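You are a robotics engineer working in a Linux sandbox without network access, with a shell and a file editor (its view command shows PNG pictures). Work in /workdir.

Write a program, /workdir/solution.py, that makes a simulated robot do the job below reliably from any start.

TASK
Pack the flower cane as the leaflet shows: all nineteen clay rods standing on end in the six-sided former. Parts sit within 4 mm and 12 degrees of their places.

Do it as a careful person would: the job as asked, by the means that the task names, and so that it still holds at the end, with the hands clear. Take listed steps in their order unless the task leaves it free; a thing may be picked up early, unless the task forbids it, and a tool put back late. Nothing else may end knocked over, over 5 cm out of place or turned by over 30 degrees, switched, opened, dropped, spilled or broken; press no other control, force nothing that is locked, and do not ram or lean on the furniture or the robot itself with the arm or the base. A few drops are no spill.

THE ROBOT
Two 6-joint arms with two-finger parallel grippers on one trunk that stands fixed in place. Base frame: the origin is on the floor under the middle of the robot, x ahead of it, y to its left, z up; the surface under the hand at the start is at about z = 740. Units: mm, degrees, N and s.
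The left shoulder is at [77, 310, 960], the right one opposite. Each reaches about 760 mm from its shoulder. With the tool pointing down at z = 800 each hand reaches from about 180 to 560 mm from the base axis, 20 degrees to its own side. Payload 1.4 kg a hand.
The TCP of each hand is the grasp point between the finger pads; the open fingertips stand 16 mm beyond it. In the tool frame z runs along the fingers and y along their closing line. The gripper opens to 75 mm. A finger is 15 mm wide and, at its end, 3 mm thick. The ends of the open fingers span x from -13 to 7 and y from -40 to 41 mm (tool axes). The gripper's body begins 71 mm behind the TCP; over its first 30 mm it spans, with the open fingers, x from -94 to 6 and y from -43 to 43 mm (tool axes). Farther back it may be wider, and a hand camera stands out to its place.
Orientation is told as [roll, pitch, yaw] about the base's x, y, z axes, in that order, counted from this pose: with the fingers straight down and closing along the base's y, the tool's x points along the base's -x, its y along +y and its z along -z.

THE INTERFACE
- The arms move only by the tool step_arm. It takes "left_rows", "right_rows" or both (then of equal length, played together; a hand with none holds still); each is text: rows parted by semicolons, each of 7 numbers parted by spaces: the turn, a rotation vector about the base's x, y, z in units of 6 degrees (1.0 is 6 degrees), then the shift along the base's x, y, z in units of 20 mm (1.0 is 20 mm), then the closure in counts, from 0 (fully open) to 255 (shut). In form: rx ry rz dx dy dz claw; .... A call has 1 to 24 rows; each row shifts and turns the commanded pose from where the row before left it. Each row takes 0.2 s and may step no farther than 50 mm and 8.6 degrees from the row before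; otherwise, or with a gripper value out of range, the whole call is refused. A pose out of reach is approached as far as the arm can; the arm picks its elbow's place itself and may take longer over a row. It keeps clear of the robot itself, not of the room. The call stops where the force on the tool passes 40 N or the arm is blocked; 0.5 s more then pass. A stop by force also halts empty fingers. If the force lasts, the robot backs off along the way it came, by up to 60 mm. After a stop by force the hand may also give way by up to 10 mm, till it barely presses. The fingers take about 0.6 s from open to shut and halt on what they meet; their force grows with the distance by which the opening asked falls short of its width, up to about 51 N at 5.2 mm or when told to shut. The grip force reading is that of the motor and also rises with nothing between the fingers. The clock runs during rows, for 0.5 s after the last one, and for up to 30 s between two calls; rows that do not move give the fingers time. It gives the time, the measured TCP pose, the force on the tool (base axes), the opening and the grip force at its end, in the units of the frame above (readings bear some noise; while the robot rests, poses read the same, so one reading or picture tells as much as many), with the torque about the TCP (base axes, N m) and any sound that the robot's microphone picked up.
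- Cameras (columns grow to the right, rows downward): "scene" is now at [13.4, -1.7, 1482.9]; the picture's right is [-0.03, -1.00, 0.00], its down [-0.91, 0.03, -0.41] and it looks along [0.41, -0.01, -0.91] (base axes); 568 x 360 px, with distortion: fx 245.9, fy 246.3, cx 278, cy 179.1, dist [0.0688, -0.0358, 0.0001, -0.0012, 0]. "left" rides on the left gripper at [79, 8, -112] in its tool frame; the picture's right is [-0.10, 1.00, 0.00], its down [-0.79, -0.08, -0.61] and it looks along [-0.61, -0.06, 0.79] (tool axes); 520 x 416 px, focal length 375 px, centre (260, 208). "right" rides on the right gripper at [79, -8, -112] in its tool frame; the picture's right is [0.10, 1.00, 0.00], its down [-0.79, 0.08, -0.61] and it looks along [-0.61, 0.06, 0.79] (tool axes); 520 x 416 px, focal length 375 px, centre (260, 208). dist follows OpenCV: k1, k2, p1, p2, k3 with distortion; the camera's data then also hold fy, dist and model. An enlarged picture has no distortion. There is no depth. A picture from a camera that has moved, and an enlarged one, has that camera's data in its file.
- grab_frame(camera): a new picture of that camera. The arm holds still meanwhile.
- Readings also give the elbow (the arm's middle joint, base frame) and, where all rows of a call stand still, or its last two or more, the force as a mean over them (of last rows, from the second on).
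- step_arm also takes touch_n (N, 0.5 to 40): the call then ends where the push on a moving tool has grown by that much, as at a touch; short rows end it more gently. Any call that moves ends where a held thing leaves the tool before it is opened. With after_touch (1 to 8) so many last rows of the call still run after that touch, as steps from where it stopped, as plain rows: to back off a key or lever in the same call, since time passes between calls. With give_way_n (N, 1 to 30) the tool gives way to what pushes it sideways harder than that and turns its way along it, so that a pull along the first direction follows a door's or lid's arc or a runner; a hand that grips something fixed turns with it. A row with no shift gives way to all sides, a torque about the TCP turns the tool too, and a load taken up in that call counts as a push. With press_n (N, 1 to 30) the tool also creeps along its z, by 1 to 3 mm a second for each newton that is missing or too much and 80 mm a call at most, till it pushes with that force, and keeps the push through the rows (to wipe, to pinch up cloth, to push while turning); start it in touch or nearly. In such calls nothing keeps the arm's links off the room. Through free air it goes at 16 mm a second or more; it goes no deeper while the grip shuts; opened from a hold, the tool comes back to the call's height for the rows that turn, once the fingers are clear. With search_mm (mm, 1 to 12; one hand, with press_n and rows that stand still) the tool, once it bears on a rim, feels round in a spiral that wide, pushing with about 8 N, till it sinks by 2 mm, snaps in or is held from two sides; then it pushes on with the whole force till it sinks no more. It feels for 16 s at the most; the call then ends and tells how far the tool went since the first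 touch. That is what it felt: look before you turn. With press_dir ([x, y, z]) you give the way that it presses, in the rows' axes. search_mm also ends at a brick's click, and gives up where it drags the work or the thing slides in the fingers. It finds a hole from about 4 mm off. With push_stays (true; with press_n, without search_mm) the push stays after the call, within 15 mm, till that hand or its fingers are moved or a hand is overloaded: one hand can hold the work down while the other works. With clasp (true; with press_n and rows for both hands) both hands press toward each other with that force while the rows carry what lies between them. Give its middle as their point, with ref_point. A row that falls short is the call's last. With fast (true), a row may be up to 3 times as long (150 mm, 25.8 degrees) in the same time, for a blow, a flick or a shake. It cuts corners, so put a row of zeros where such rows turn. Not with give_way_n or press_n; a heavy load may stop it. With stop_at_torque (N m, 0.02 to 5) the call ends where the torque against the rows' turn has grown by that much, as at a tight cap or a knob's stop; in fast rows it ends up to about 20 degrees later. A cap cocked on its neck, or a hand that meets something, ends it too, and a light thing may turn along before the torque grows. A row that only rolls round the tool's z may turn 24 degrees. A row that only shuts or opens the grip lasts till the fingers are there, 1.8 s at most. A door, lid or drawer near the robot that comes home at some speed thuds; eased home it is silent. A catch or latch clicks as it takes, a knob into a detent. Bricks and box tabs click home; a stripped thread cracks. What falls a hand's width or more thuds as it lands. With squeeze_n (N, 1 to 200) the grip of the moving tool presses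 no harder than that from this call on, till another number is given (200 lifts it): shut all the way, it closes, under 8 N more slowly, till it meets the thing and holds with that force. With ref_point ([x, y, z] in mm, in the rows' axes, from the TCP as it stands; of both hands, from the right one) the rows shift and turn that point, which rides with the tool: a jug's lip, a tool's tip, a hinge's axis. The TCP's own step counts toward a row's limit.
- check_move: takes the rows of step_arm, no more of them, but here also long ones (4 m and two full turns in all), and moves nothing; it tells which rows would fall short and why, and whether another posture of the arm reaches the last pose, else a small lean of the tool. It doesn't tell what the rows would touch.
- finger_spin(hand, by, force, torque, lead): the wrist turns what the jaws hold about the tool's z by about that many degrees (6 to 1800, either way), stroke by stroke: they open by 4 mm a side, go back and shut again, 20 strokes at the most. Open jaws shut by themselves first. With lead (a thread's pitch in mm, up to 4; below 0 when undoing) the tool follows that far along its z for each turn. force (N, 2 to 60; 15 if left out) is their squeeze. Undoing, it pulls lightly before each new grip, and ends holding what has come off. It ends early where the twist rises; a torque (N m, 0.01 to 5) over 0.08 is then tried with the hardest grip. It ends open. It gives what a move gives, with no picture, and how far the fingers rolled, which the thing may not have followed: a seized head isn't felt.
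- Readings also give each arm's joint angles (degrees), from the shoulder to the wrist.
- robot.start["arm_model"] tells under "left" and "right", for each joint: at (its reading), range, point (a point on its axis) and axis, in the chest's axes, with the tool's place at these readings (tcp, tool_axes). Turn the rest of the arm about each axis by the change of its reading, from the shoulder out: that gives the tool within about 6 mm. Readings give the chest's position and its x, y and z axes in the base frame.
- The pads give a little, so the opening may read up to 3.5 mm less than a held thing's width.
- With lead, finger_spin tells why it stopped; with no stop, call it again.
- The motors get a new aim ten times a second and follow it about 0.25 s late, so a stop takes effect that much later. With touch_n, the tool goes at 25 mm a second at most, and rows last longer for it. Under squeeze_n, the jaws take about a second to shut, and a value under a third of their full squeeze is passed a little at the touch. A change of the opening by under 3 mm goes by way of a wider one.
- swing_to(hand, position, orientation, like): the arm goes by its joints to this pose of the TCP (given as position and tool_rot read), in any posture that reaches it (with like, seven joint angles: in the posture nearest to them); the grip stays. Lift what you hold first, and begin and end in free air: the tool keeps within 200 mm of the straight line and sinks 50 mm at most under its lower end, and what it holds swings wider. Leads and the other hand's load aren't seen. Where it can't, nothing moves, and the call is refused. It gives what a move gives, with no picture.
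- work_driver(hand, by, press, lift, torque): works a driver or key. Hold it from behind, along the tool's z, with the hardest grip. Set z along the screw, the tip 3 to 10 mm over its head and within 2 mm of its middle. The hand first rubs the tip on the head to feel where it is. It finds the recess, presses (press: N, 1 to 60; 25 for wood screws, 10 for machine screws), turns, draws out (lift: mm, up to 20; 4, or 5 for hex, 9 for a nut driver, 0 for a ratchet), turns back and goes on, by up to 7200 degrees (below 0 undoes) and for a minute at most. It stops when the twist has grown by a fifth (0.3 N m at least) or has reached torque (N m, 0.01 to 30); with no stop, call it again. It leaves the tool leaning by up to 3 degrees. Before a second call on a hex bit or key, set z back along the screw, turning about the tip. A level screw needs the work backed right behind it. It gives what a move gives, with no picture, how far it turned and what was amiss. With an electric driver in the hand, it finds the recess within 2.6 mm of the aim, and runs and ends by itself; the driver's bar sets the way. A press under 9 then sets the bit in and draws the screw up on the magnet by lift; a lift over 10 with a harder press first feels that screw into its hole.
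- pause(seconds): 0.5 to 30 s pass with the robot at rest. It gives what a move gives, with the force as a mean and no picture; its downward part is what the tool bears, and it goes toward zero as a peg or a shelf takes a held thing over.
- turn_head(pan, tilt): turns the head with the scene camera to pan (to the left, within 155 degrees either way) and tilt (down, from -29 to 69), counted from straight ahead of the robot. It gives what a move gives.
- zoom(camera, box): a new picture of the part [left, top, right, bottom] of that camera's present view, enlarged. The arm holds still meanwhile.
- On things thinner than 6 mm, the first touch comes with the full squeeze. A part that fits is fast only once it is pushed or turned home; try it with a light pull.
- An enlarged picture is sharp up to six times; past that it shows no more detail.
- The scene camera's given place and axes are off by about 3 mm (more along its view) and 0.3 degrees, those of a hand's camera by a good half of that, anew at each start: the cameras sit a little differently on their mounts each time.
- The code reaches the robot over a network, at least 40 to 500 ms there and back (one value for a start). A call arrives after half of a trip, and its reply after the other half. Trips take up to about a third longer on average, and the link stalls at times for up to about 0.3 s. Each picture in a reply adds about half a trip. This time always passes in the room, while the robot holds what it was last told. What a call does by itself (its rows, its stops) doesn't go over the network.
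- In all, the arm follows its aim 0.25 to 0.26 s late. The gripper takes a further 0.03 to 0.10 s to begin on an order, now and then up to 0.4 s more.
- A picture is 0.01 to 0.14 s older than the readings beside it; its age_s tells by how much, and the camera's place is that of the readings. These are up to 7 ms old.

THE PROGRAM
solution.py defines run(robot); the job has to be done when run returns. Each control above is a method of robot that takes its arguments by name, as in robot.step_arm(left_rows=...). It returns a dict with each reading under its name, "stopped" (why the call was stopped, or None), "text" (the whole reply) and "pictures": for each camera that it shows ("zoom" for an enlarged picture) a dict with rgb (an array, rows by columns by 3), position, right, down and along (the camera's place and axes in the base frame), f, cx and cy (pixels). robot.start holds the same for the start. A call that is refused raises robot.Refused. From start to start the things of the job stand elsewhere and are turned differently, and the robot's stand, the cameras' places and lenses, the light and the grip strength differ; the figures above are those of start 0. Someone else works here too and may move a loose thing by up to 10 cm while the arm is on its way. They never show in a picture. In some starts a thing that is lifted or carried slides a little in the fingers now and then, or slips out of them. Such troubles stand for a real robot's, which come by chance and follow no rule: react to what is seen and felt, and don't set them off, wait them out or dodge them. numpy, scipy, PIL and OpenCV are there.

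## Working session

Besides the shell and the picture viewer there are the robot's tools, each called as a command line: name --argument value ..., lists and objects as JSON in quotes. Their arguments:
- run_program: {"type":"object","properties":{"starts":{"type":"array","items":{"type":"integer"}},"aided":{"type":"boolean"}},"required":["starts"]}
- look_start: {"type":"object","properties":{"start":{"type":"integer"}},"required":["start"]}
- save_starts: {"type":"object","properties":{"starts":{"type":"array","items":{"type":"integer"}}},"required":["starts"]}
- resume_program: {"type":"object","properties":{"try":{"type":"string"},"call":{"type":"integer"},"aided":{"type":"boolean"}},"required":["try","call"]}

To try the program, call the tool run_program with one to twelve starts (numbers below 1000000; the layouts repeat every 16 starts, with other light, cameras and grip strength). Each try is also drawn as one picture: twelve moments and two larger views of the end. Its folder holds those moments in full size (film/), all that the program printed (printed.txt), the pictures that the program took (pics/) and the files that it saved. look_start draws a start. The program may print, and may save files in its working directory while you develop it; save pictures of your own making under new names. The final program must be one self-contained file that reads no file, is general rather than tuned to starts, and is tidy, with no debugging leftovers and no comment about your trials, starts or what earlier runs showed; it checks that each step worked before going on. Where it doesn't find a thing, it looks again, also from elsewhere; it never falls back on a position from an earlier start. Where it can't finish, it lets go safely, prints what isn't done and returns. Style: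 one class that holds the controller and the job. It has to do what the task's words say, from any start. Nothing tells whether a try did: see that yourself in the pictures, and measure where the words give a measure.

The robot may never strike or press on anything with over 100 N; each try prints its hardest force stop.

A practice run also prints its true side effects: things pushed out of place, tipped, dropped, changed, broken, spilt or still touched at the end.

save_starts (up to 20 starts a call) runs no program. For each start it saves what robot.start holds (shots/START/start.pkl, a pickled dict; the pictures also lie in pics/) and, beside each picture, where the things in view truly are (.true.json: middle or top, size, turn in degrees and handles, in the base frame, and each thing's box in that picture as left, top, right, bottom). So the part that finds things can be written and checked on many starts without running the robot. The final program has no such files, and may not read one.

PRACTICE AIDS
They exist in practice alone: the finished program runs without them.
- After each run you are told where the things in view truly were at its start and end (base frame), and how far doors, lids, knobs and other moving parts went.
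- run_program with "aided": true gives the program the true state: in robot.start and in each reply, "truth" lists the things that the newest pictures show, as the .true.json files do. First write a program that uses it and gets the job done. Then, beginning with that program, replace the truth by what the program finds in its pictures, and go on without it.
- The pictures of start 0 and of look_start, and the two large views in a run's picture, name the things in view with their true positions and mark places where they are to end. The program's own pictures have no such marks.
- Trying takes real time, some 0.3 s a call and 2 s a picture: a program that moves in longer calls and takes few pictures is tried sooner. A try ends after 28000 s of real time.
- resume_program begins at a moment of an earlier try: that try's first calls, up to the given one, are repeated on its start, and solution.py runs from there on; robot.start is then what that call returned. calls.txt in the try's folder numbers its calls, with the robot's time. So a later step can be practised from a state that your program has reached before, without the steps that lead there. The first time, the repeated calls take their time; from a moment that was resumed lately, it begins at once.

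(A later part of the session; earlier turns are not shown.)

run_program --starts '[160,166,169,175]' --aided true

```text
start 160: the program ran to its end; ended at 2396 s after 928 calls; force stops 0; side effects: none; picture: runs/022_start160/film.png
truly, at the start (base frame, mm): petal rod middle [451.0, 44.0, 763.0], turned -76.0 degrees; petal rod middle [429.0, 97.0, 763.0], turned -79.0 degrees; petal rod middle [407.0, 149.0, 763.0], turned -78.0 degrees; petal rod middle [520.0, 73.0, 763.0], turned -58.0 degrees; petal rod middle [498.0, 126.0, 763.0], turned -75.0 degrees; petal rod middle [476.0, 178.0, 763.0], turned -70.0 degrees; leaf rod middle [384.0, 204.0, 763.0], turned -79.0 degrees; leaf rod middle [453.0, 233.0, 763.0], turned -70.0 degrees; leaf rod middle [361.0, 258.0, 763.0], turned -79.0 degrees; leaf rod middle [524.0, -411.0, 763.0], turned -72.0 degrees; leaf rod middle [598.0, -401.0, 763.0], turned -84.0 degrees; leaf rod middle [365.0, -475.0, 757.0], turned 169.0 degrees; filler rod middle [500.0, -239.0, 763.0], turned -94.0 degrees; filler rod middle [508.0, -296.0, 763.0], turned -77.0 degrees; filler rod middle [516.0, -352.0, 763.0], turned -90.0 degrees; filler rod middle [580.0, -228.0, 763.0], turned -86.0 degrees
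truly, at the end (base frame, mm): petal rod middle [451.0, 44.0, 763.0], turned -76.0 degrees; petal rod middle [429.0, 97.0, 763.0], turned -79.0 degrees; petal rod middle [407.0, 149.0, 763.0], turned -78.0 degrees; petal rod middle [520.0, 73.0, 763.0], turned -58.0 degrees; petal rod middle [498.0, 126.0, 763.0], turned -75.0 degrees; petal rod middle [476.0, 178.0, 763.0], turned -70.0 degrees; leaf rod middle [384.0, 204.0, 763.0], turned -79.0 degrees; leaf rod middle [453.0, 233.0, 763.0], turned -70.0 degrees; leaf rod middle [361.0, 258.0, 763.0], turned -79.0 degrees; leaf rod middle [609.0, -451.0, 763.0], turned -64.0 degrees; leaf rod middle [598.0, -401.0, 763.0], turned -84.0 degrees; leaf rod middle [365.0, -475.0, 757.0], turned 169.0 degrees; filler rod middle [410.0, -88.0, 747.0], turned 22.0 degrees; filler rod middle [549.0, -83.0, 765.0], turned 31.0 degrees; filler rod middle [548.0, -218.0, 763.0], turned -54.0 degrees; filler rod middle [580.0, -228.0, 763.0], turned -86.0 degrees
 [ 543.84 -116.03  765.66]
886 2260   stray filler 0.98 113 90 [410.72 -85.29 746.4 ]
886 2260   travel 1 14.0 [30. 30.]
888 2272   former 1 12 0.98 468 [-0.13  0.22  0.17  0.01 -0.1   0.01]
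888 2272   travel 1 14.0 [30. 30.]
890 2280   travel 1 14.0 [30. 30.]
893 2290   former 1 13 0.94 406 [0.08 0.19 0.21 0.08 0.01 0.05]
894 2290   stray filler 0.78 54 90 [ 511.57 -193.17  786.52]
Setback: no filler rod can be taken.
894 2290 TROUBLE no filler rod can be taken
895 2300   travel 1 14.0 [30. 30.]
905 2309 survey [515.7  -97.67] 0.05 16 48 [('filler', array([410.13, -86.27, 755.63])), ('filler', array([ 561.91, -222.75,  755.63]))]
905 2309   travel 1 14.0 [30. 30.]
908 2326   former 1 33 0.81 338 [ 0.33 -0.01  0.49 -0.08 -0.   -0.08]
908 2326   travel 1 14.0 [30. 30.]
910 2330   former 1 5 0.89 478 [-0.23 -0.11 -0.05  0.08 -0.13  0.04]
911 2330   stray filler 0.97 77 70 [ 544.76 -116.31  764.64]
911 2330   travel 1 14.0 [30. 30.]
913 2337   former 1 11 0.9 439 [-0.31 -0.29  0.29 -0.22  0.01  0.  ]
914 2337   stray filler 1.0 32 70 [417.85 -81.02 747.48]
914 2337   travel 1 14.0 [30. 30.]
916 2349   travel 1 14.0 [30. 30.]
919 2358   former 1 13 0.89 398 [-0.18  0.17 -0.77  0.05  0.21 -0.09]
920 2358   stray filler 0.6 58 85 [ 559.85 -180.72  788.34]
920 2358 plan filler 90 right [ 559.85 -180.72  788.34] cost 9.1 width 27.1 play 15 False tilt 50
920 2358   travel 1 14.0 [30. 30.]
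922 2376   travel 1 0.0 [30.   23.93]
925 2384   fits filler []
925 2384   askew 0.21 26 88 [ 565.11 -193.26  785.75]
Setback: the filler rod isn't where it was.
925 2384 TROUBLE the filler rod isn't where it was
926 2388   travel 1 6.1 [22.08 30.  ]
Not done: the filler rod at 90 degrees isn't packed; the filler rod at 150 degrees isn't packed; the filler rod at -150 degrees isn't packed; the filler rod at -90 degrees isn't packed; the filler rod at -30 degrees isn't packed; the leaf rod at 0 degrees isn't packed; the leaf rod at 60 degrees isn't packed; the leaf rod at 120 degrees isn't packed; the leaf rod at 180 degrees isn't packed; the leaf rod at -120 degrees isn't packed; the leaf rod at -60 degrees isn't packed; the petal rod at 30 degrees isn't packed; the petal rod at 90 degrees isn't packed; the petal rod at 150 degrees isn't packed; the petal rod at -150 degrees isn't packed; the petal rod at -90 degrees isn't packed; the petal rod at -30 degrees isn't packed; the centre rod isn't packed.
928 2396 final [0.14 1.88 0.   0.   1.49] mends 4 setbacks 30
wall 2538 cpu 542

start 166: the program ran to its end; ended at 332 s after 145 calls; force stops 0; side effects: none; picture: runs/022_start166/film.png
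truly, at the start (base frame, mm): petal rod middle [414.0, 17.0, 763.0], turned -84.0 degrees; petal rod middle [400.0, 72.0, 763.0], turned -87.0 degrees; petal rod middle [385.0, 127.0, 763.0], turned -86.0 degrees; petal rod middle [487.0, 36.0, 763.0], turned -66.0 degrees; petal rod middle [472.0, 91.0, 763.0], turned -83.0 degrees; petal rod middle [458.0, 146.0, 763.0], turned -78.0 degrees; leaf rod middle [370.0, 184.0, 763.0], turned -87.0 degrees; leaf rod middle [443.0, 203.0, 763.0], turned -78.0 degrees; leaf rod middle [356.0, 241.0, 763.0], turned -87.0 degrees; leaf rod middle [463.0, -481.0, 763.0], turned -71.0 degrees; leaf rod middle [537.0, -469.0, 763.0], turned -82.0 degrees; leaf rod middle [472.0, -539.0, 763.0], turned -94.0 degrees; filler rod middle [435.0, -310.0, 763.0], turned -92.0 degrees; filler rod middle [444.0, -366.0, 763.0], turned -75.0 degrees; filler rod middle [453.0, -423.0, 763.0], turned -88.0 degrees; filler rod middle [514.0, -297.0, 763.0], turned -84.0 degrees
truly, at the end (base frame, mm): petal rod middle [414.0, 17.0, 763.0], turned -84.0 degrees; petal rod middle [400.0, 72.0, 763.0], turned -87.0 degrees; petal rod middle [385.0, 127.0, 763.0], turned -86.0 degrees; petal rod middle [487.0, 36.0, 763.0], turned -66.0 degrees; petal rod middle [472.0, 91.0, 763.0], turned -83.0 degrees; petal rod middle [458.0, 146.0, 763.0], turned -78.0 degrees; leaf rod middle [370.0, 184.0, 763.0], turned -87.0 degrees; leaf rod middle [443.0, 203.0, 763.0], turned -78.0 degrees; leaf rod middle [356.0, 241.0, 763.0], turned -87.0 degrees; leaf rod middle [463.0, -481.0, 763.0], turned -71.0 degrees; leaf rod middle [537.0, -469.0, 763.0], turned -82.0 degrees; leaf rod middle [472.0, -539.0, 763.0], turned -94.0 degrees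; filler rod middle [465.0, -112.0, 765.0], turned 90.0 degrees; filler rod middle [498.0, -131.0, 765.0], turned 30.0 degrees; filler rod middle [453.0, -423.0, 763.0], turned -88.0 degrees; filler rod middle [498.0, -169.0, 765.0], turned -30.0 degrees
0.11] [-0.61 -1.13  2.05 -2.02  1.67  1.58] miss [ 1.4   0.8  -0.01  0.1  -0.2  -0.11]
130 296   still held 0.85 79 0.6 [ 0.12  0.01 -0.18 -0.25  0.17  0.4 ]
130 296   former 1 4 0.96 382 [ 0.3  -0.39  0.09  0.01 -0.02 -0.02]
130 296   steer 1 [ 1.5   0.36  0.07  0.09 -0.21 -0.12]
131 300     glide [ 0.    1.04  1.01 -2.25  0.    0.  ] [ 0. -0. -0.  0.  0.  0.] miss [-0.45  0.36 -0.7   0.09  0.11 -0.13]
132 300   still held 0.92 85 0.6 [-0.24  0.02  0.15 -0.03  0.37  0.25]
132 300   former 1 5 0.97 376 [ 0.06 -0.05  0.01  0.01 -0.01  0.01]
132 300   entered [ 0.47 -0.09  0.68 -0.05 -0.13  0.12]
133 304     glide [ 0.    1.93  1.8  -3.63  0.    0.  ] [ 0. -0. -0.  0.  0.  0.] miss [-0.    0.58 -1.46 -0.02 -0.1  -0.12]
134 307     glide [ 0.29  0.67  0.36 -1.06  0.02 -0.42] [-0.56 -1.    1.9  -2.01  1.65  1.52] miss [ 0.93 -0.12  0.56 -0.05 -0.04 -0.03]
135 307   still held 0.82 72 0.4 [-0.27 -0.05  0.29 -0.12  0.14 -0.28]
135 307   former 1 8 0.98 340 [-0.34  0.3  -0.   -0.04 -0.04  0.03]
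135 307   steer 0 [ 1.23  0.24  0.54 -0.08 -0.01 -0.01]
136 311     glide [ 0.14  0.    0.    0.   -0.06 -0.37] [ 0.56 -0.   -0.    0.   -1.66 -1.53] miss [-0.04 -0.01  0.43  0.03 -0.12  0.27]
137 311   still held 0.85 74 0.3 [ 0.02 -0.05 -0.04 -0.24  0.09 -0.08]
137 311   former 1 4 0.97 337 [ 0.01  0.07  0.08 -0.02 -0.04  0.01]
137 311   steer 1 [ 0.03 -0.01  0.5   0.01 -0.11  0.28]
137 311   release [ 0.57  0.01  0.5  -0.01  0.11 -0.28] depth [10.74]
141 317   former 1 16 0.95 335 [0.2  0.17 0.13 0.01 0.08 0.01]
141 317   placed filler 90 0.85 101 [ 0.49  0.15  0.    0.    0.   -0.4 ] dz 0.2
141 317   travel 1 8.1 [28.71 30.  ]
143 323   former 1 39 0.87 400 [ 0.03 -0.26 -0.16  0.    0.11 -0.11]
143 323   travel 1 14.0 [30. 30.]
Not done: the filler rod at 150 degrees isn't packed; the filler rod at -150 degrees isn't packed; the filler rod at -90 degrees isn't packed; the leaf rod at 0 degrees isn't packed; the leaf rod at 60 degrees isn't packed; the leaf rod at 120 degrees isn't packed; the leaf rod at 180 degrees isn't packed; the leaf rod at -120 degrees isn't packed; the leaf rod at -60 degrees isn't packed; the petal rod at 30 degrees isn't packed; the petal rod at 90 degrees isn't packed; the petal rod at 150 degrees isn't packed; the petal rod at -150 degrees isn't packed; the petal rod at -90 degrees isn't packed; the petal rod at -30 degrees isn't packed; the centre rod isn't packed.
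145 331 final [0.49 0.17 0.   0.   0.13] mends 0 setbacks 1
wall 320 cpu 25

start 169: the program ran to its end; ended at 1725 s after 753 calls; force stops 0; side effects: none; picture: runs/022_start169/film.png
truly, at the start (base frame, mm): petal rod middle [494.0, -27.0, 763.0], turned -102.0 degrees; petal rod middle [497.0, 30.0, 763.0], turned -105.0 degrees; petal rod middle [500.0, 87.0, 763.0], turned -104.0 degrees; petal rod middle [569.0, -32.0, 763.0], turned -84.0 degrees; petal rod middle [572.0, 25.0, 763.0], turned -101.0 degrees; petal rod middle [575.0, 82.0, 763.0], turned -96.0 degrees; leaf rod middle [504.0, 145.0, 763.0], turned -104.0 degrees; leaf rod middle [579.0, 141.0, 763.0], turned -96.0 degrees; leaf rod middle [507.0, 204.0, 763.0], turned -105.0 degrees; leaf rod middle [485.0, -471.0, 763.0], turned -74.0 degrees; leaf rod middle [559.0, -463.0, 763.0], turned -85.0 degrees; leaf rod middle [378.0, -456.0, 757.0], turned 125.0 degrees; filler rod middle [466.0, -299.0, 763.0], turned -95.0 degrees; filler rod middle [472.0, -356.0, 763.0], turned -78.0 degrees; filler rod middle [478.0, -412.0, 763.0], turned -91.0 degrees; filler rod middle [545.0, -290.0, 763.0], turned -87.0 degrees
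truly, at the end (base frame, mm): petal rod middle [494.0, -27.0, 763.0], turned -102.0 degrees; petal rod middle [497.0, 30.0, 763.0], turned -105.0 degrees; petal rod middle [500.0, 87.0, 763.0], turned -104.0 degrees; petal rod middle [569.0, -32.0, 763.0], turned -84.0 degrees; petal rod middle [572.0, 25.0, 763.0], turned -101.0 degrees; petal rod middle [575.0, 82.0, 763.0], turned -96.0 degrees; leaf rod middle [504.0, 145.0, 763.0], turned -104.0 degrees; leaf rod middle [579.0, 141.0, 763.0], turned -96.0 degrees; leaf rod middle [507.0, 204.0, 763.0], turned -105.0 degrees; leaf rod middle [485.0, -471.0, 763.0], turned -74.0 degrees; leaf rod middle [560.0, -463.0, 763.0], turned -85.0 degrees; leaf rod middle [378.0, -456.0, 757.0], turned 125.0 degrees; filler rod middle [465.0, -112.0, 765.0], turned 91.0 degrees; filler rod middle [330.0, -168.0, 747.0], turned 125.0 degrees; filler rod middle [297.0, -238.0, 747.0], turned -55.0 degrees; filler rod middle [497.0, -168.0, 765.0], turned -29.0 degrees
   0.54  1.52 -2.    0.    0.  ] [ 0.    1.24 -2.21  1.96  0.    0.  ] miss [ 1.7  -0.36  1.46 -0.03 -0.19  0.18]
738 1693   still held 0.95 83 0.3 [-0.23 -0.06  0.27 -0.11  0.08  0.02]
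738 1693   former 1 5 0.98 401 [-0.23  0.16 -0.1   0.04 -0.04  0.06]
738 1693   entered [-1.39 -0.44 -1.38 -0.07  0.21 -0.22]
739 1696     glide [ 0.    1.75  1.44 -3.4   0.    0.  ] [ 0. -0. -0.  0.  0.  0.] miss [ 0.7  -1.91  2.19 -0.36 -0.11  0.22]
740 1699     glide [ 0.31  0.57 -0.43 -0.51 -0.05 -0.09] [-0.5  -1.07  2.02 -2.    1.52  1.58] miss [ 3.14 -0.09  0.84 -0.01 -0.29  0.02]
741 1699   still held 0.89 77 0.4 [-0.16 -0.08  0.24 -0.19 -0.06 -0.14]
741 1699   former 1 8 0.98 358 [-0.21  0.15  0.32 -0.06  0.01  0.02]
741 1699   steer 0 [ 3.3   0.12  1.12 -0.01 -0.24  0.04]
742 1703     glide [ 0.29  0.07 -0.41  0.24  0.2  -0.26] [-0.5  -1.07  2.02 -1.99  1.52  1.58] miss [ 1.88 -0.8   0.87 -0.13 -0.25  0.17]
743 1706     glide [ 0.11  0.03 -0.28  0.03  0.19  0.04] [-0.5   1.17 -2.08  1.83  1.53  1.59] miss [ 0.52  0.76  1.01 -0.1  -0.02 -0.08]
744 1709     glide [0.04 0.   0.   0.   0.27 0.34] [ 0.5  -0.    0.    0.   -1.53 -1.59] miss [ 0.1   0.11  0.96 -0.15 -0.12 -0.56]
745 1709   still held 0.81 68 0.3 [-0.1  -0.06  0.15 -0.09  0.1   0.09]
745 1709   former 1 6 0.99 352 [-0.39  0.09  0.08  0.04  0.12  0.01]
745 1709   steer 1 [ 0.17  0.45  1.05 -0.07 -0.15 -0.56]
745 1709   release [ 0.43 -0.45 -0.05  0.07  0.15  0.56] depth [11.54]
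749 1714   former 1 15 0.92 353 [0.56 0.26 0.03 0.04 0.03 0.08]
749 1714   placed filler 90 0.87 106 [ 0.43 -0.31  0.    0.    0.    0.62] dz 0.2
749 1714   travel 1 12.1 [28.13 30.  ]
751 1718   former 1 32 0.85 374 [ 0.4  -0.53 -0.61  0.01 -0.05 -0.07]
751 1718   travel 1 14.0 [30. 30.]
Not done: the filler rod at 150 degrees isn't packed; the filler rod at -150 degrees isn't packed; the filler rod at -90 degrees isn't packed; the leaf rod at 0 degrees isn't packed; the leaf rod at 60 degrees isn't packed; the leaf rod at 120 degrees isn't packed; the leaf rod at 180 degrees isn't packed; the leaf rod at -120 degrees isn't packed; the leaf rod at -60 degrees isn't packed; the petal rod at 30 degrees isn't packed; the petal rod at 90 degrees isn't packed; the petal rod at 150 degrees isn't packed; the petal rod at -150 degrees isn't packed; the petal rod at -90 degrees isn't packed; the petal rod at -30 degrees isn't packed; the centre rod isn't packed.
753 1725 final [0.48 0.38 0.   0.   0.74] mends 0 setbacks 20
wall 1738 cpu 281

start 175: the program ran to its end; ended at 443 s after 210 calls; force stops 0; side effects: none; picture: runs/022_start175/film.png
truly, at the start (base frame, mm): petal rod middle [452.0, 110.0, 763.0], turned -75.0 degrees; petal rod middle [430.0, 163.0, 763.0], turned -78.0 degrees; petal rod middle [407.0, 215.0, 763.0], turned -77.0 degrees; petal rod middle [521.0, 140.0, 763.0], turned -57.0 degrees; petal rod middle [499.0, 192.0, 763.0], turned -74.0 degrees; petal rod middle [476.0, 245.0, 763.0], turned -70.0 degrees; leaf rod middle [384.0, 269.0, 763.0], turned -78.0 degrees; leaf rod middle [453.0, 299.0, 763.0], turned -69.0 degrees; leaf rod middle [360.0, 323.0, 763.0], turned -78.0 degrees; leaf rod middle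 [430.0, -354.0, 763.0], turned -80.0 degrees; leaf rod middle [505.0, -354.0, 763.0], turned -91.0 degrees; leaf rod middle [337.0, -471.0, 757.0], turned -81.0 degrees; filler rod middle [428.0, -181.0, 763.0], turned -101.0 degrees; filler rod middle [429.0, -238.0, 763.0], turned -84.0 degrees; filler rod middle [429.0, -295.0, 763.0], turned -97.0 degrees; filler rod middle [508.0, -181.0, 763.0], turned -93.0 degrees
truly, at the end (base frame, mm): petal rod middle [452.0, 110.0, 763.0], turned -75.0 degrees; petal rod middle [430.0, 163.0, 763.0], turned -78.0 degrees; petal rod middle [407.0, 215.0, 763.0], turned -77.0 degrees; petal rod middle [521.0, 140.0, 763.0], turned -57.0 degrees; petal rod middle [499.0, 192.0, 763.0], turned -74.0 degrees; petal rod middle [476.0, 245.0, 763.0], turned -70.0 degrees; leaf rod middle [384.0, 269.0, 763.0], turned -78.0 degrees; leaf rod middle [453.0, 299.0, 763.0], turned -69.0 degrees; leaf rod middle [360.0, 323.0, 763.0], turned -78.0 degrees; leaf rod middle [430.0, -354.0, 763.0], turned -80.0 degrees; leaf rod middle [505.0, -354.0, 763.0], turned -91.0 degrees; leaf rod middle [337.0, -471.0, 757.0], turned -81.0 degrees; filler rod middle [498.0, -31.0, 765.0], turned 30.0 degrees; filler rod middle [405.0, -242.0, 763.0], turned -60.0 degrees; filler rod middle [465.0, -12.0, 765.0], turned 90.0 degrees; filler rod middle [508.0, -181.0, 763.0], turned -93.0 degrees
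1]
194 408     glide [ 0.    0.91  1.24 -2.23  0.    0.  ] [ 0. -0. -0.  0.  0.  0.] miss [-0.66  0.1   2.3   0.24  0.04 -0.11]
195 408   still held 0.83 77 0.7 [-0.23 -0.44  0.22 -0.16  0.32  0.11]
195 408   former 1 6 0.92 395 [ 0.17  0.19 -0.12  0.12 -0.04  0.04]
195 408   entered [ 0.44  0.15 -2.19 -0.27 -0.13  0.08]
196 411     glide [ 0.    1.5   1.78 -3.28  0.    0.  ] [ 0. -0. -0.  0.  0.  0.] miss [-0.01  0.09  1.79  0.29  0.15 -0.07]
197 414     glide [-0.36  0.5  -0.12 -0.5   0.36  0.2 ] [ 0.6  -1.14  2.27 -2.39 -1.85 -1.35] miss [ 0.57 -0.96 -0.04 -0.16  0.02 -0.11]
198 414   still held 0.9 78 0.7 [-0.21 -0.08  0.17  0.39  0.28  0.19]
198 414   former 1 9 0.93 335 [-0.56  0.12  0.38 -0.02  0.1   0.05]
198 414   steer 0 [ 0.06 -1.08  0.28 -0.21  0.08 -0.07]
199 418     glide [-0.04 -0.    0.    0.   -0.33 -0.82] [-0.56  0.    0.   -0.    1.5   0.14] miss [ 0.25 -0.99  0.15 -0.19 -0.15  0.86]
200 420     glide [ 0.01 -0.    0.    0.   -0.37 -0.1 ] [ 0.6  -0.    0.   -0.   -1.85 -1.35] miss [ 0.15 -0.97  0.16 -0.    0.1   1.09]
201 424     glide [-0.15 -0.02 -0.02  0.32  0.44  1.19] [ 0.6  -1.14  2.27 -2.38 -1.85 -1.35] miss [ 0.05  0.27 -0.21 -0.01  0.2  -0.01]
202 424   still held 0.85 72 0.9 [-0.15  0.06  0.08  0.48  0.37 -0.03]
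202 424   former 1 7 0.92 334 [ 0.17 -0.13 -0.07 -0.05  0.02 -0.01]
202 424   steer 1 [ 0.24  0.25 -0.27 -0.05  0.19 -0.02]
202 424   release [ 0.36 -0.25  1.27  0.05 -0.19  0.02] depth [11.43]
206 429   former 1 18 0.85 307 [ 0.34 -0.05  0.21  0.01  0.    0.07]
206 429   placed filler -30 0.8 94 [ 0.2  -0.44  0.    0.    0.   -0.08] dz -0.3
206 429   travel 1 6.1 [28.77 30.  ]
208 435   former 1 41 0.86 389 [ 0.53  0.25  0.83 -0.12 -0.11  0.1 ]
208 435   travel 1 14.0 [30. 30.]
Not done: the filler rod at 150 degrees isn't packed; the filler rod at -150 degrees isn't packed; the filler rod at -90 degrees isn't packed; the leaf rod at 0 degrees isn't packed; the leaf rod at 60 degrees isn't packed; the leaf rod at 120 degrees isn't packed; the leaf rod at 180 degrees isn't packed; the leaf rod at -120 degrees isn't packed; the leaf rod at -60 degrees isn't packed; the petal rod at 30 degrees isn't packed; the petal rod at 90 degrees isn't packed; the petal rod at 150 degrees isn't packed; the petal rod at -150 degrees isn't packed; the petal rod at -90 degrees isn't packed; the petal rod at -30 degrees isn't packed; the centre rod isn't packed.
210 443 final [0.46 0.46 0.   0.   0.28] mends 0 setbacks 2
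wall 449 cpu 33
```

```bash
cd /workdir && ls && wc -l src/*.py && ls runs | tail -12
```

```text
build.py
dev
pics
runs
shots
solution.py
src
src_015
src_020
src_mid
start0
tmp
   315 src/a_geo.py
   440 src/b_vis.py
   193 src/c_kin.py
  1012 src/d_job.py
    61 src/z_dev.py
  2021 total
018_start170
018_start175
019_start175
020_start101
020_start162
020_start164
020_start171
021_start171
022_start160
022_start166
022_start169
022_start175
```

```bash
cd /workdir && sed -n 1,420p src/d_job.py
```

```text
# ---------------------------------------------------------------- the job

SQUEEZE = 6.
JAW_PLAY, TIGHT_PLAY = 15., 9.
STAGING_COST = 4.5
SETBACKS = 30

# For each kind: how far beyond its place a rod is pushed outward, and by how much it may fall short of that
# or be off to the side when it is let go.
SEATING = {"filler": (.6, 1.1, .65), "leaf": (1., 1.6, .9), "petal": (2., 2., 1.1), "centre": (0., 1.5, 1.5)}

# A packed rod is mended if it is farther inward, outward, aside or up than this, or more tilted or turned.
# Until the cane is whole, the rods have to leave room for those that follow.
FAULTS = {"filler": (1.5, 4, 3.5, 3, 7, 5), "leaf": (1.5, 4, 3.3, 3, 7, 6), "petal": (1, 4, 3, 3, 7, 7)}
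LAST_FAULTS = (3.5, 3.5, 3.5, 3, 9, 11)

# How far outward of its place the fingers centre to pinch a rod, and their gap then: a petal is pinched
# together with the filler behind it.
PINCHES = {"filler": (.4, 14.4), "leaf": (.6, 26.9), "petal": (8.1, 33.7)}


def raised(T, by):
    return shift(z=by) @ T


def make_aim(hand, frame, *bounds):
    """A pose for the hand, with bounds along and about the axes of a frame that rides with it."""
    return Record(hand=hand, frame=frame, bounds=np.array(bounds, float))


def make_rod(kind, T):
    """A rod at this pose. It is sure once a hand's camera has measured it there."""
    return Record(kind=kind, pose=right_way_up(T), sure=False, mends=0)


class CanePacker:
    """Controls both arms and packs the cane. A step that goes wrong raises RuntimeError."""

    def __init__(self, robot):
        self.robot = robot
        self.arms = [self.make_arm("left", 1), self.make_arm("right", -1)]
        self.former = None
        self.cards, self.clutter, self.spots, self.loose, self.misses = [], np.zeros((0, 3)), [], [], []
        self.setbacks = 0
        self.slots = [Record(kind=kind, place=place, rod=None) for kind, place in slot_poses()]

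    def make_arm(self, side, sign):
        start = self.robot.start
        arm = Record(side=side, sign=sign, shoulder=np.array([60., 300 * sign, 960]), claw=0, held=None, failures=[],
                     errors=USUAL_ERRORS.copy(), spread=np.diag(ERROR_SPREAD ** 2), lag=USUAL_LAG.copy(),
                     wound=np.zeros(6), gains=np.ones(3), parked=False, calibrated=False)
        self.read(arm, start)
        arm.command = arm.reading.copy()
        tips = forward(arm, arm.reading)[0] @ shift(*TCP_TO_TIPS)
        arm.camera = invert(tips) @ make_view(start["pictures"][side], arm.gains).pose
        return arm

    # ------------------------------------------------------------ moving

    @staticmethod
    def read(arm, reply):
        """Takes the joint angles from a reply, sharpened with its reading of the TCP."""
        j, s = reply[arm.side + "_joint angles"], -arm.sign
        joints = np.array([s * j[0], j[1], j[3] - 90, j[4] - 90, s * (90 - j[5]), -s * j[6]])
        rotation = Rotation.from_euler("xyz", reply[arm.side + "_tool_rot"], degrees=True).as_matrix()
        told, reckoned = pose(rotation @ FINGERS_DOWN, reply[arm.side + "_position"]), forward(arm, joints)[0]
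        weights = np.array([.5, .5, .5, 1, 1, 1])
        J = difference(forward(arm, joints + .01 * np.eye(6))[0], reckoned).T / .01 * weights[:, None]
        arm.reading = joints + np.linalg.solve(J.T @ J + np.eye(6), J.T @ (weights * difference(told, reckoned)))
        arm.gap = reply[arm.side + "_finger_gap"]

    def follow(self, arm, reply, commands):
        """Notes where the arm has got to. A link that wasn't driven stays, while its motor moves in the gear's play."""
        before, lead = arm.reading, commands - link_angles(arm)
        low, high = .8 * arm.lag[::-1] * loading(arm, before)
        self.read(arm, reply)
        arm.command = commands[-1]
        arm.wound = np.where(((lead > low) & (lead < high)).all(0),
                             np.clip(arm.wound + (arm.reading - before) / USUAL_ERRORS[WINDUP], -1, 1),
                             np.tanh((arm.command - arm.reading) / GEAR_PLAY))
        self.forget(arm, difference(forward(arm, arm.reading)[0], forward(arm, before)[0]))
        self.time = reply["time"]  #D

    def resync(self, arm):
        """Sets the commanded pose outright to where the arm rests, since rows only add to it and their sum drifts."""
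        command = link_angles(arm) + arm.lag.mean(0)
        T = forward(arm, command)[0]
        angles = Rotation.from_matrix(T[:3, :3] @ FINGERS_DOWN).as_euler("xyz", degrees=True)
        try:
            reply = self.robot.swing_to(hand=arm.side, position=T[:3, 3].tolist(), orientation=angles.tolist())
            self.follow(arm, reply, command[None])
        except self.robot.Refused as refusal:
            print(f"The {arm.side} arm keeps its command: {refusal}")

    def send(self, arm, commands, **options):
        """Plays joint commands as rows of step_arm."""
        path = [arm.command]
        for command in commands:
            step = difference(forward(arm, command)[0], forward(arm, path[-1])[0])
            count = 1 + int(max(np.linalg.norm(step[:3]) / 44, np.linalg.norm(step[3:]) / 7.8))
            path += list(np.linspace(path[-1], command, count + 1)[1:])
        for first in range(0, len(path) - 1, 24):
            batch = np.array(path[first:first + 25])
            tools = forward(arm, batch)[0]
            steps = difference(tools[1:], tools[:-1])
            rows = ";".join(" ".join(f"{v:.5f}" for v in (*step[3:] / 6, *step[:3] / 20)) + f" {arm.claw}" for step in steps)
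            reply = self.robot.step_arm(**{arm.side + "_rows": rows}, **options)
            self.follow(arm, reply, batch[1:])
            arm.parked = False
            if reply["stopped"] or np.abs(arm.command - arm.reading).max() > 6:
                self.log("STOP", reply["stopped"], arm.command - arm.reading, reply[arm.side + "_force"], reply["text"][-300:])  #D
                arm.command = arm.reading.copy()
                self.resync(arm)
                raise RuntimeError(f"the {arm.side} arm stopped: {reply['stopped'] or 'it fell short'}")

    @staticmethod
    def forget(arm, step):
        """What was learnt about one posture fades as the hand leaves it."""
        keep = np.ones(len(arm.errors))
        keep[NEARBY] = math.exp(-.01 - np.linalg.norm(step[:3]) / 300 - np.linalg.norm(step[3:]) / 50)
        arm.errors = arm.errors * keep
        arm.spread = arm.spread * np.outer(keep, keep) + np.diag((1 - keep ** 2) * ERROR_SPREAD ** 2)

    @staticmethod
    def route(arm, waypoints, stride):
        """Link angles, one set a row, from where the arm is through the waypoints."""
        path = [link_angles(arm)]
        for goal in waypoints:
            tools = forward(arm, np.linspace(path[-1], goal, 9))[0]
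            steps = difference(tools[1:], tools[:-1])
            size = max(np.linalg.norm(steps[:, :3], axis=1).max() / stride, np.linalg.norm(steps[:, 3:], axis=1).max() / 6.5)
            path += list(np.linspace(path[-1], goal, math.ceil(8 * size) + 2)[1:])

    def move(self, arm, waypoints, stride=34., free=True):
        """Goes through link angles. Each joint is commanded ahead of its goal by its lag, which is learnt
        anew where the arm is free of contact. At the end the lead is eased, so that nothing creeps on."""
        path = self.route(arm, waypoints, stride)
        path = np.vstack([path[:-1], path[-2] + np.outer((.45, .8, 1), path[-1] - path[-2])])
        load = loading(arm, path[-1])
        lag = arm.lag * load
        way, run, leads = np.zeros(6), np.zeros(6), []
        for step in np.diff(path, axis=0):
            run = np.where(step * run < -1e-6, step, run + step)
            way = np.where(np.abs(step) > 1e-3, np.sign(step), way)
            leads.append(np.select([way > 0, way < 0], lag, lag.mean(0)))
        last = path[-1] + leads[-1]
        eased = last - np.r_[0, np.full(5, .6)] * (leads[-1] - lag.mean(0))
        commands = np.vstack([path[0] + .85 * leads[0], path[1:] + leads, last, last, last, eased])
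        self.send(arm, np.clip(commands, JOINT_LIMITS[0] + .3, JOINT_LIMITS[1] - .3))
        self.moves.append((arm.side, run, way, lag, last - link_angles(arm), path[-1] - link_angles(arm), free, path[-1], stride))  #D
        if free:
            arm.lag += .15 * (path[-1] - link_angles(arm)) / load * [run > LEAST_STEP, run < -LEAST_STEP]
            arm.lag = USUAL_LAG * np.clip(arm.lag / USUAL_LAG, .1, 2.4)

    def reach(self, arm, *goals, **options):
        """Moves the hand through these poses."""
        goals = np.array(goals)
        if inverse(arm, tool_pose(arm, goals))[1].min() < 5:
            raise RuntimeError(f"the {arm.side} arm can't reach there")
        self.move(arm, links_for(arm, goals), **options)

    @staticmethod
    def miss(arm, aim):
        """How far the hand is from an aim, as shares of its bounds."""
        here = hand_pose(arm) @ invert(aim.hand) @ aim.frame
        return both(aim.frame[:3, :3]).T @ difference(aim.frame, here) / aim.bounds

    def glide(self, arm, aim, free=True):
        """A short, exact move by the joints that work in the arm's plane, by the others, or by all. Joints stick
        on short steps, so the hand first rocks a little about the aim's frame to give them a run-up."""
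        links, exact = link_angles(arm), links_for(arm, aim.hand)
        frames = hand_pose(arm, exact + np.vstack([np.zeros(6), .01 * np.eye(6)])) @ invert(aim.hand) @ aim.frame
        rates, scale = difference(frames[1:], frames[0]).T / .01, both(aim.frame[:3, :3]).T / aim.bounds[:, None]
        error = scale @ (difference(aim.frame, frames[0]) + rates @ (exact - links))
        plane, choices = both(spin(2, links[0])), []
        for group in (IN_PLANE, 1 - IN_PLANE, np.ones(6)):
            step = np.linalg.lstsq(scale @ rates * group, error, rcond=None)[0]
            scatter = scale @ plane * np.array([.75, .55, .9, .15, .15, .15]) * group[[1, 0, 1, 0, 1, 0]]
            choices.append((((error - scale @ rates @ step) ** 2).sum() + (scatter ** 2).sum(), group, step))
        _, group, step = min(choices, key=lambda c: c[0])
        rocks = np.array(list(itertools.product((0, -1.4, 1.4), (0, -.5, .5, -1, 1), (0, -1.2, 1.2))))
        backs = np.linalg.solve(rates, plane[:, 3:] @ rocks.T).T * group
        short = np.maximum(1.4 - np.abs(step - backs) / LEAST_STEP, 0) * group
        back = backs[(short @ [1, 1, 1.5, 1, 1, .3] + .15 * np.linalg.norm(rocks, axis=1)).argmin()]
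        self.move(arm, [links + back] * 2 * int(back.any()) + [links + step], stride=6, free=free)
        self.log("    glide", step, back, "miss", self.miss(arm, aim) * aim.bounds)  #D

    def settle(self, arm, aim, tries, free=True):
        """Corrects the hand's pose until it is within the aim's bounds."""
        for _ in range(tries):
            if np.abs(self.miss(arm, aim)).max() > 1:
                self.glide(arm, aim, free)

    def jaws(self, arm, gap):
        """Opens the fingers to this gap, or shuts them gently at 0, with the arm at ease."""
        self.send(arm, [link_angles(arm) + (arm.lag * loading(arm, arm.reading)).mean(0)])
        arm.claw = int(np.clip(round(255 * (1 - gap / 75)), 0, 255))
        self.send(arm, np.tile(arm.command, (3, 1)), squeeze_n=SQUEEZE)

    def obstacles(self, without=None):
        """Points on everything that stands on the table."""
        points = [self.clutter] + [carry(rod.pose, RODS[rod.kind].skin)
                                   for rod in self.rods() if rod is not without]
        if self.former is not None:
            points.append(carry(self.former, FORMER.skin))
        return np.vstack(points)

    def travel(self, arm, goal, gap=None):
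        """Takes the hand, with what it holds, to a pose by the lowest way that is clear."""
        for other in self.arms:
            if other is not arm:
                self.park(other)
        self.cross(arm, goal, gap)

    def cross(self, arm, goal, gap=None):
        if gap is not None:
            arm.claw = int(np.clip(round(255 * (1 - gap / 75)), 0, 255))
        solids, points = hand_solids(arm, max(arm.gap, gap or 0)), self.obstacles()
        if arm.held:
            solids.append((carry(arm.held.pose, RODS[arm.held.kind].corners), 0))
        ends, end, found = np.array([hand_pose(arm), goal]), links_for(arm, goal), []
        inward = unit((arm.shoulder - ends[:, :3, 3]) * [1, 1, 0])
        at_ends = clearance(solids, ends, points, TILE_Z)
        for rise, pull in ((0, 0), (20, 0), (40, 10), (70, 30), (40, 70), (110, 70), (90, 140), (160, 160)):
            vias = pose(None, rise * UP + pull * inward) @ ends
            usable = np.isfinite(strain(arm, vias)) & (rise > 0)
            waypoints = [*links_for(arm, vias)[usable], end]
            poses = hand_pose(arm, self.route(arm, waypoints, 20))
            need = np.minimum(at_ends[:, None] - 2 + .3 * apart(ends[:, None], poses), 16).min(0)
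            found.append(((clearance(solids, poses, points, TILE_Z) - need).min(), waypoints))
            if found[-1][0] >= 0:
                break
        self.log("  travel", len(found), round(max(f[0] for f in found), 1), at_ends)  #D
        self.move(arm, max(found, key=lambda f: f[0])[1])

    def park(self, arm):
        if not arm.parked:
            self.cross(arm, level_pose(40 * arm.sign, 0, (170, 520 * arm.sign, 985)))
            arm.parked = True

    def withdraw(self):
        for arm in self.arms:
            self.park(arm)

    # ------------------------------------------------------------ seeing

    def rods(self):
        return self.loose + [slot.rod for slot in self.packed()]

    def packed(self):
        return [slot for slot in self.slots if slot.rod]

    def stock(self, kind):
        return [rod for rod in self.loose if rod.kind == kind]

    def missing(self, kind):
        """How many rods of a kind are known neither in the former nor on the table."""
        return sum(slot.kind == kind and not slot.rod for slot in self.slots) - len(self.stock(kind))

    def look(self, arm, around=None):
        """A picture from the hand, enlarged round these points of the base frame if any are given."""
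        camera = hand_pose(arm) @ arm.camera
        if around is None:
            picture = self.robot.grab_frame(camera=arm.side)["pictures"][arm.side]
        else:
            wide = make_view(self.robot.start["pictures"][arm.side], arm.gains)
            spots = np.clip(pixels(wide, carry(invert(camera), around)), 0, wide.size)
            half = wide.size * np.clip((np.ptp(spots, axis=0) / wide.size).max(), .28, .95) / 2
            middle = np.clip((spots.min(0) + spots.max(0)) / 2, half, wide.size - half)
            frame = np.r_[middle - half, middle + half].astype(int).tolist()
            picture = self.robot.zoom(camera=arm.side, box=frame)["pictures"]["zoom"]
        view = make_view(picture, arm.gains)
        view.pose, view.picture = camera, picture
        for corners in finger_corners(arm.gap) + BODY[:1]:
            block(view, carry(invert(arm.camera), corners))
        return view

    @staticmethod
    def learn(arm, view, seen, truth, information):
        """Updates the arm's errors from a thing that was seen at one pose and truly is at another."""
        relative, before = invert(hand_pose(arm)) @ seen, arm.errors
        noise = np.linalg.inv(information) + np.linalg.inv(firmness(.12, .06))
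        for _ in range(3):
            seen = hand_pose(arm) @ relative
            J = sensitivity(arm, seen)
            K = arm.spread @ J.T @ np.linalg.inv(J @ arm.spread @ J.T + noise)
            arm.errors = before + K @ (difference(truth, seen) + J @ (arm.errors - before))
        arm.spread = arm.spread - K @ J @ arm.spread
        view.pose = hand_pose(arm) @ arm.camera
        return hand_pose(arm) @ relative

    def survey(self):
        """Finds the former, the leaflets and the loose rods with the head's camera, turned a little otherwise
        after each setback."""
        self.withdraw()
        pan, tilt = ((0, 57), (6, 55), (-6, 59), (-5, 54), (5, 60))[self.setbacks % 5]
        self.robot.turn_head(pan=pan, tilt=tilt)
        picture = self.robot.grab_frame(camera="scene")["pictures"]["scene"]
        gains = colour_gains(picture)
        whole, parts = make_view(picture, gains), []
        for x, y in itertools.product((570, 320), (0, 390, -390)):
            half = whole.size / 6
            middle = np.clip(shows(whole, (x, y, TILE_Z + HALF)), half, whole.size - half)
            frame = np.r_[middle - half, middle + half].astype(int).tolist()
            parts.append(make_view(self.robot.zoom(camera="scene", box=frame)["pictures"]["zoom"], gains))
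        if self.former is None:
            contrast, T = spot_former(whole)
            view = min(parts, key=lambda part: np.abs(shows(part, T[:3, 3]) / part.size - .5).max())
            fit = track(view, FORMER, T, firmness([8, 8, .05], [.05, .05, 5]), (6, 4, 3, 2))
            if contrast < .35 or fit.support < .3:
                raise RuntimeError("the former isn't in view")
            self.former = pose(spin(2, heading(fit.pose)), (*fit.pose[:2, 3], FLOOR_Z))
        self.cards = max(spot_leaflets(whole), self.cards, key=len)
        self.clutter = clutter_points(whole, self.cards)
        self.spots = level_spots(whole, self.former)
        self.loose = []
        cane = carry(self.former, prism(regular(56, 6), 10, 2 * HALF))
        for kind in KINDS:
            found = [(fit - .25 * sum(miss.kind == kind and apart(miss.pose, T) < 15 for miss in self.misses), T)
                     for view in parts if self.missing(kind) > 0
                     for fit, T in spot_rods(view, kind, paint(self.printed(view), shows(view, cane)))]
            for fit, T in sorted(found, key=lambda f: -f[0]):
                if fit > .3 and self.missing(kind) > 0 and all(apart(T, rod.pose) > 14 for rod in self.stock(kind)):
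                    self.loose.append(make_rod(kind, T))
        self.log("survey", self.former[:2, 3], heading(self.former), len(self.loose), len(self.spots), [(r.kind, r.pose[:3, 3]) for r in self.loose if not stands(r.pose)])  #D

    def printed(self, view):
        """Where the leaflets show in a picture: their clay colours are only print."""
        mask = np.zeros_like(view.covered)
        for card in self.cards:
            corners = np.vstack([.93 * card[:2] + .07 * card[2:], card[2:]])
            points = carry(invert(view.pose), np.linspace(corners[[0, 0, 1, 2]], corners[[1, 2, 3, 3]], 30).reshape(-1, 3))
            if (points[:, 2] > 60).any():
                paint(mask, pixels(view, points[points[:, 2] > 60]))
        return mask

    def face(self, arm, target, yaw):
        """Turns the hand's camera on a point, from the side that the yaw gives. Tells whether there was room."""
        bearing = math.degrees(math.atan2(*(target - arm.shoulder)[1::-1]))
        tilts, ranges = (a.ravel() for a in np.meshgrid(np.arange(-10, 46, 5), np.arange(240, 540, 15)))
        poses = level_pose(bearing + yaw, tilts, target)
        poses[:, :3, 3] -= poses[:, :3, :3] @ arm.camera[:3, 3] + (poses[:, :3, :3] @ [-.4, 0, .92]) * ranges[:, None]
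        cost = strain(arm, poses) + ranges / 40 + ((tilts - 15) / 20) ** 2
        cost[clearance(hand_solids(arm, 75), poses, self.obstacles(), TILE_Z) < 25] = np.inf
        if np.isfinite(cost.min()):
            self.travel(arm, poses[cost.argmin()], 75)
        return np.isfinite(cost.min())

    def calibrate(self, arm):
        """Learns where the fingertips are in the hand's picture, and the arm's errors from views of the former."""
        self.travel(arm, level_pose(-25 * arm.sign, 0, (290, 170 * arm.sign, 880)), 75)
        arm.gains = colour_gains(self.look(arm).picture)
        for step in range(4):
            view = self.look(arm)
            view.blockers, fingers, hand = [], fingers_shape(arm.gap), hand_pose(arm)
            fit = track(view, fingers, hand, firmness(4, .15), (9, 6, 4, 3, 2, 2))
            self.log("fingers", fit.support, (invert(hand) @ fit.pose)[:3, 3])  #D
            self.draw(view, fingers, fit.pose)  #D
            if fit.support > .7 - .03 * self.setbacks:
                arm.camera = invert(pose(hand[:3, :3], fit.pose[:3, 3])) @ view.pose
                break
            self.cross(arm, level_pose(-25 * arm.sign, 0, (250 + 40 * step, 40 * step * arm.sign, 880)))
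        else:
            raise RuntimeError(f"the {arm.side} fingertips can't be made out")
        seen = 0
        for yaw in (0, 55, -55, 25, -25):
            if seen < 3 and self.face(arm, self.former[:3, 3], yaw):
                seen += self.sight_former(arm, self.look(arm))
        if not seen:
            raise RuntimeError(f"the {arm.side} hand doesn't find the former")
        arm.calibrated = True
        self.log("calibrated", arm.side, arm.errors)  #D

    def sight_former(self, arm, view):
        """Fixes the hand's pose from the former and the rods in it. Tells whether they were made out."""
        packed = [slot.rod for slot in self.packed() if slot.rod.sure]
        thing = joined([(FORMER, np.eye(4))] + [(RODS[rod.kind], invert(self.former) @ rod.pose) for rod in packed])
        others = [planes @ invert(rod.pose) for rod in self.rods() for planes in RODS[rod.kind].solids
                  if apart(rod.pose, self.former) < 170 and all(rod is not other for other in packed)]
        spread = doubt(arm, self.former)
        prior = np.linalg.inv(6 * spread + np.linalg.inv(firmness(1, .3)))
        scale = view.focal[0] / np.linalg.norm(view.pose[:3, 3] - self.former[:3, 3])
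        reach = 3 * scale * math.sqrt(np.trace(spread[:3, :3]))
        fits = []
        for attempt in range(3):
            if attempt == 0 and reach > 8:
                continue
            start = lock_on(view, thing, self.former, round(min(reach + 10, 60) * attempt)) if attempt else self.former
            fits.append(track(view, thing, start, prior, (7, 5, 3, 2, 2), others, self.former))
            if fits[-1].support > .6:
                break
        fit = max(fits, key=lambda f: f.support)
        self.log("  former", len(fits), round(reach), round(fit.support, 2), fit.count, difference(fit.pose, self.former))  #D
        self.draw(view, thing, fit.pose, others)  #D
        if fit.support < .4 or fit.count < 35:
            return False
        self.learn(arm, view, fit.pose, self.former, fit.information + prior)
        return True

    def solids_near(self, T, without=None):
        solids = [planes @ invert(self.former) for planes in FORMER.solids] if apart(T, self.former) < 130 else []
        return solids + [planes @ invert(rod.pose) for rod in self.rods()
                         if rod is not without and apart(rod.pose, T) < 90 for planes in RODS[rod.kind].solids]

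    def sight_rod(self, arm, rod):
        """Measures a loose rod with the hand's camera."""
        view, T, others = self.look(arm), rod.pose, self.solids_near(rod.pose, rod)
        reach = min(7 + 2.5 * math.sqrt(np.trace(doubt(arm, T)[:2, :2])), 26)
        guesses = [T] if rod.sure else rest_poses(rod.kind, *T[:2, 3], heights(rod.kind, T)[0], not stands(T))
        fits = fit_resting(view, rod.kind, guesses, reach, others)[:1]
        self.log("  fits", rod.kind, [(round(float(f.support), 2), round(heading(f.pose)) if stands(f.pose) else "ly") for f in fits])  #D
        if not fits or fits[0].support < .65:
            fit = fit_askew(view, self.unknown_clay(view, rod.kind, rod), rod.kind, [T[:3, 3]], reach, others)
            self.log("  askew", round(fit.support, 2), fit.count, round(tilt_of(fit.pose)), fit.pose[:3, 3])  #D
            if fit.support > max([.5] + [level.support + .15 for level in fits]) and apart(fit.pose, T) < reach + 10:
                fits = [fit]
        if not fits or not convincing(fits[0]):
```

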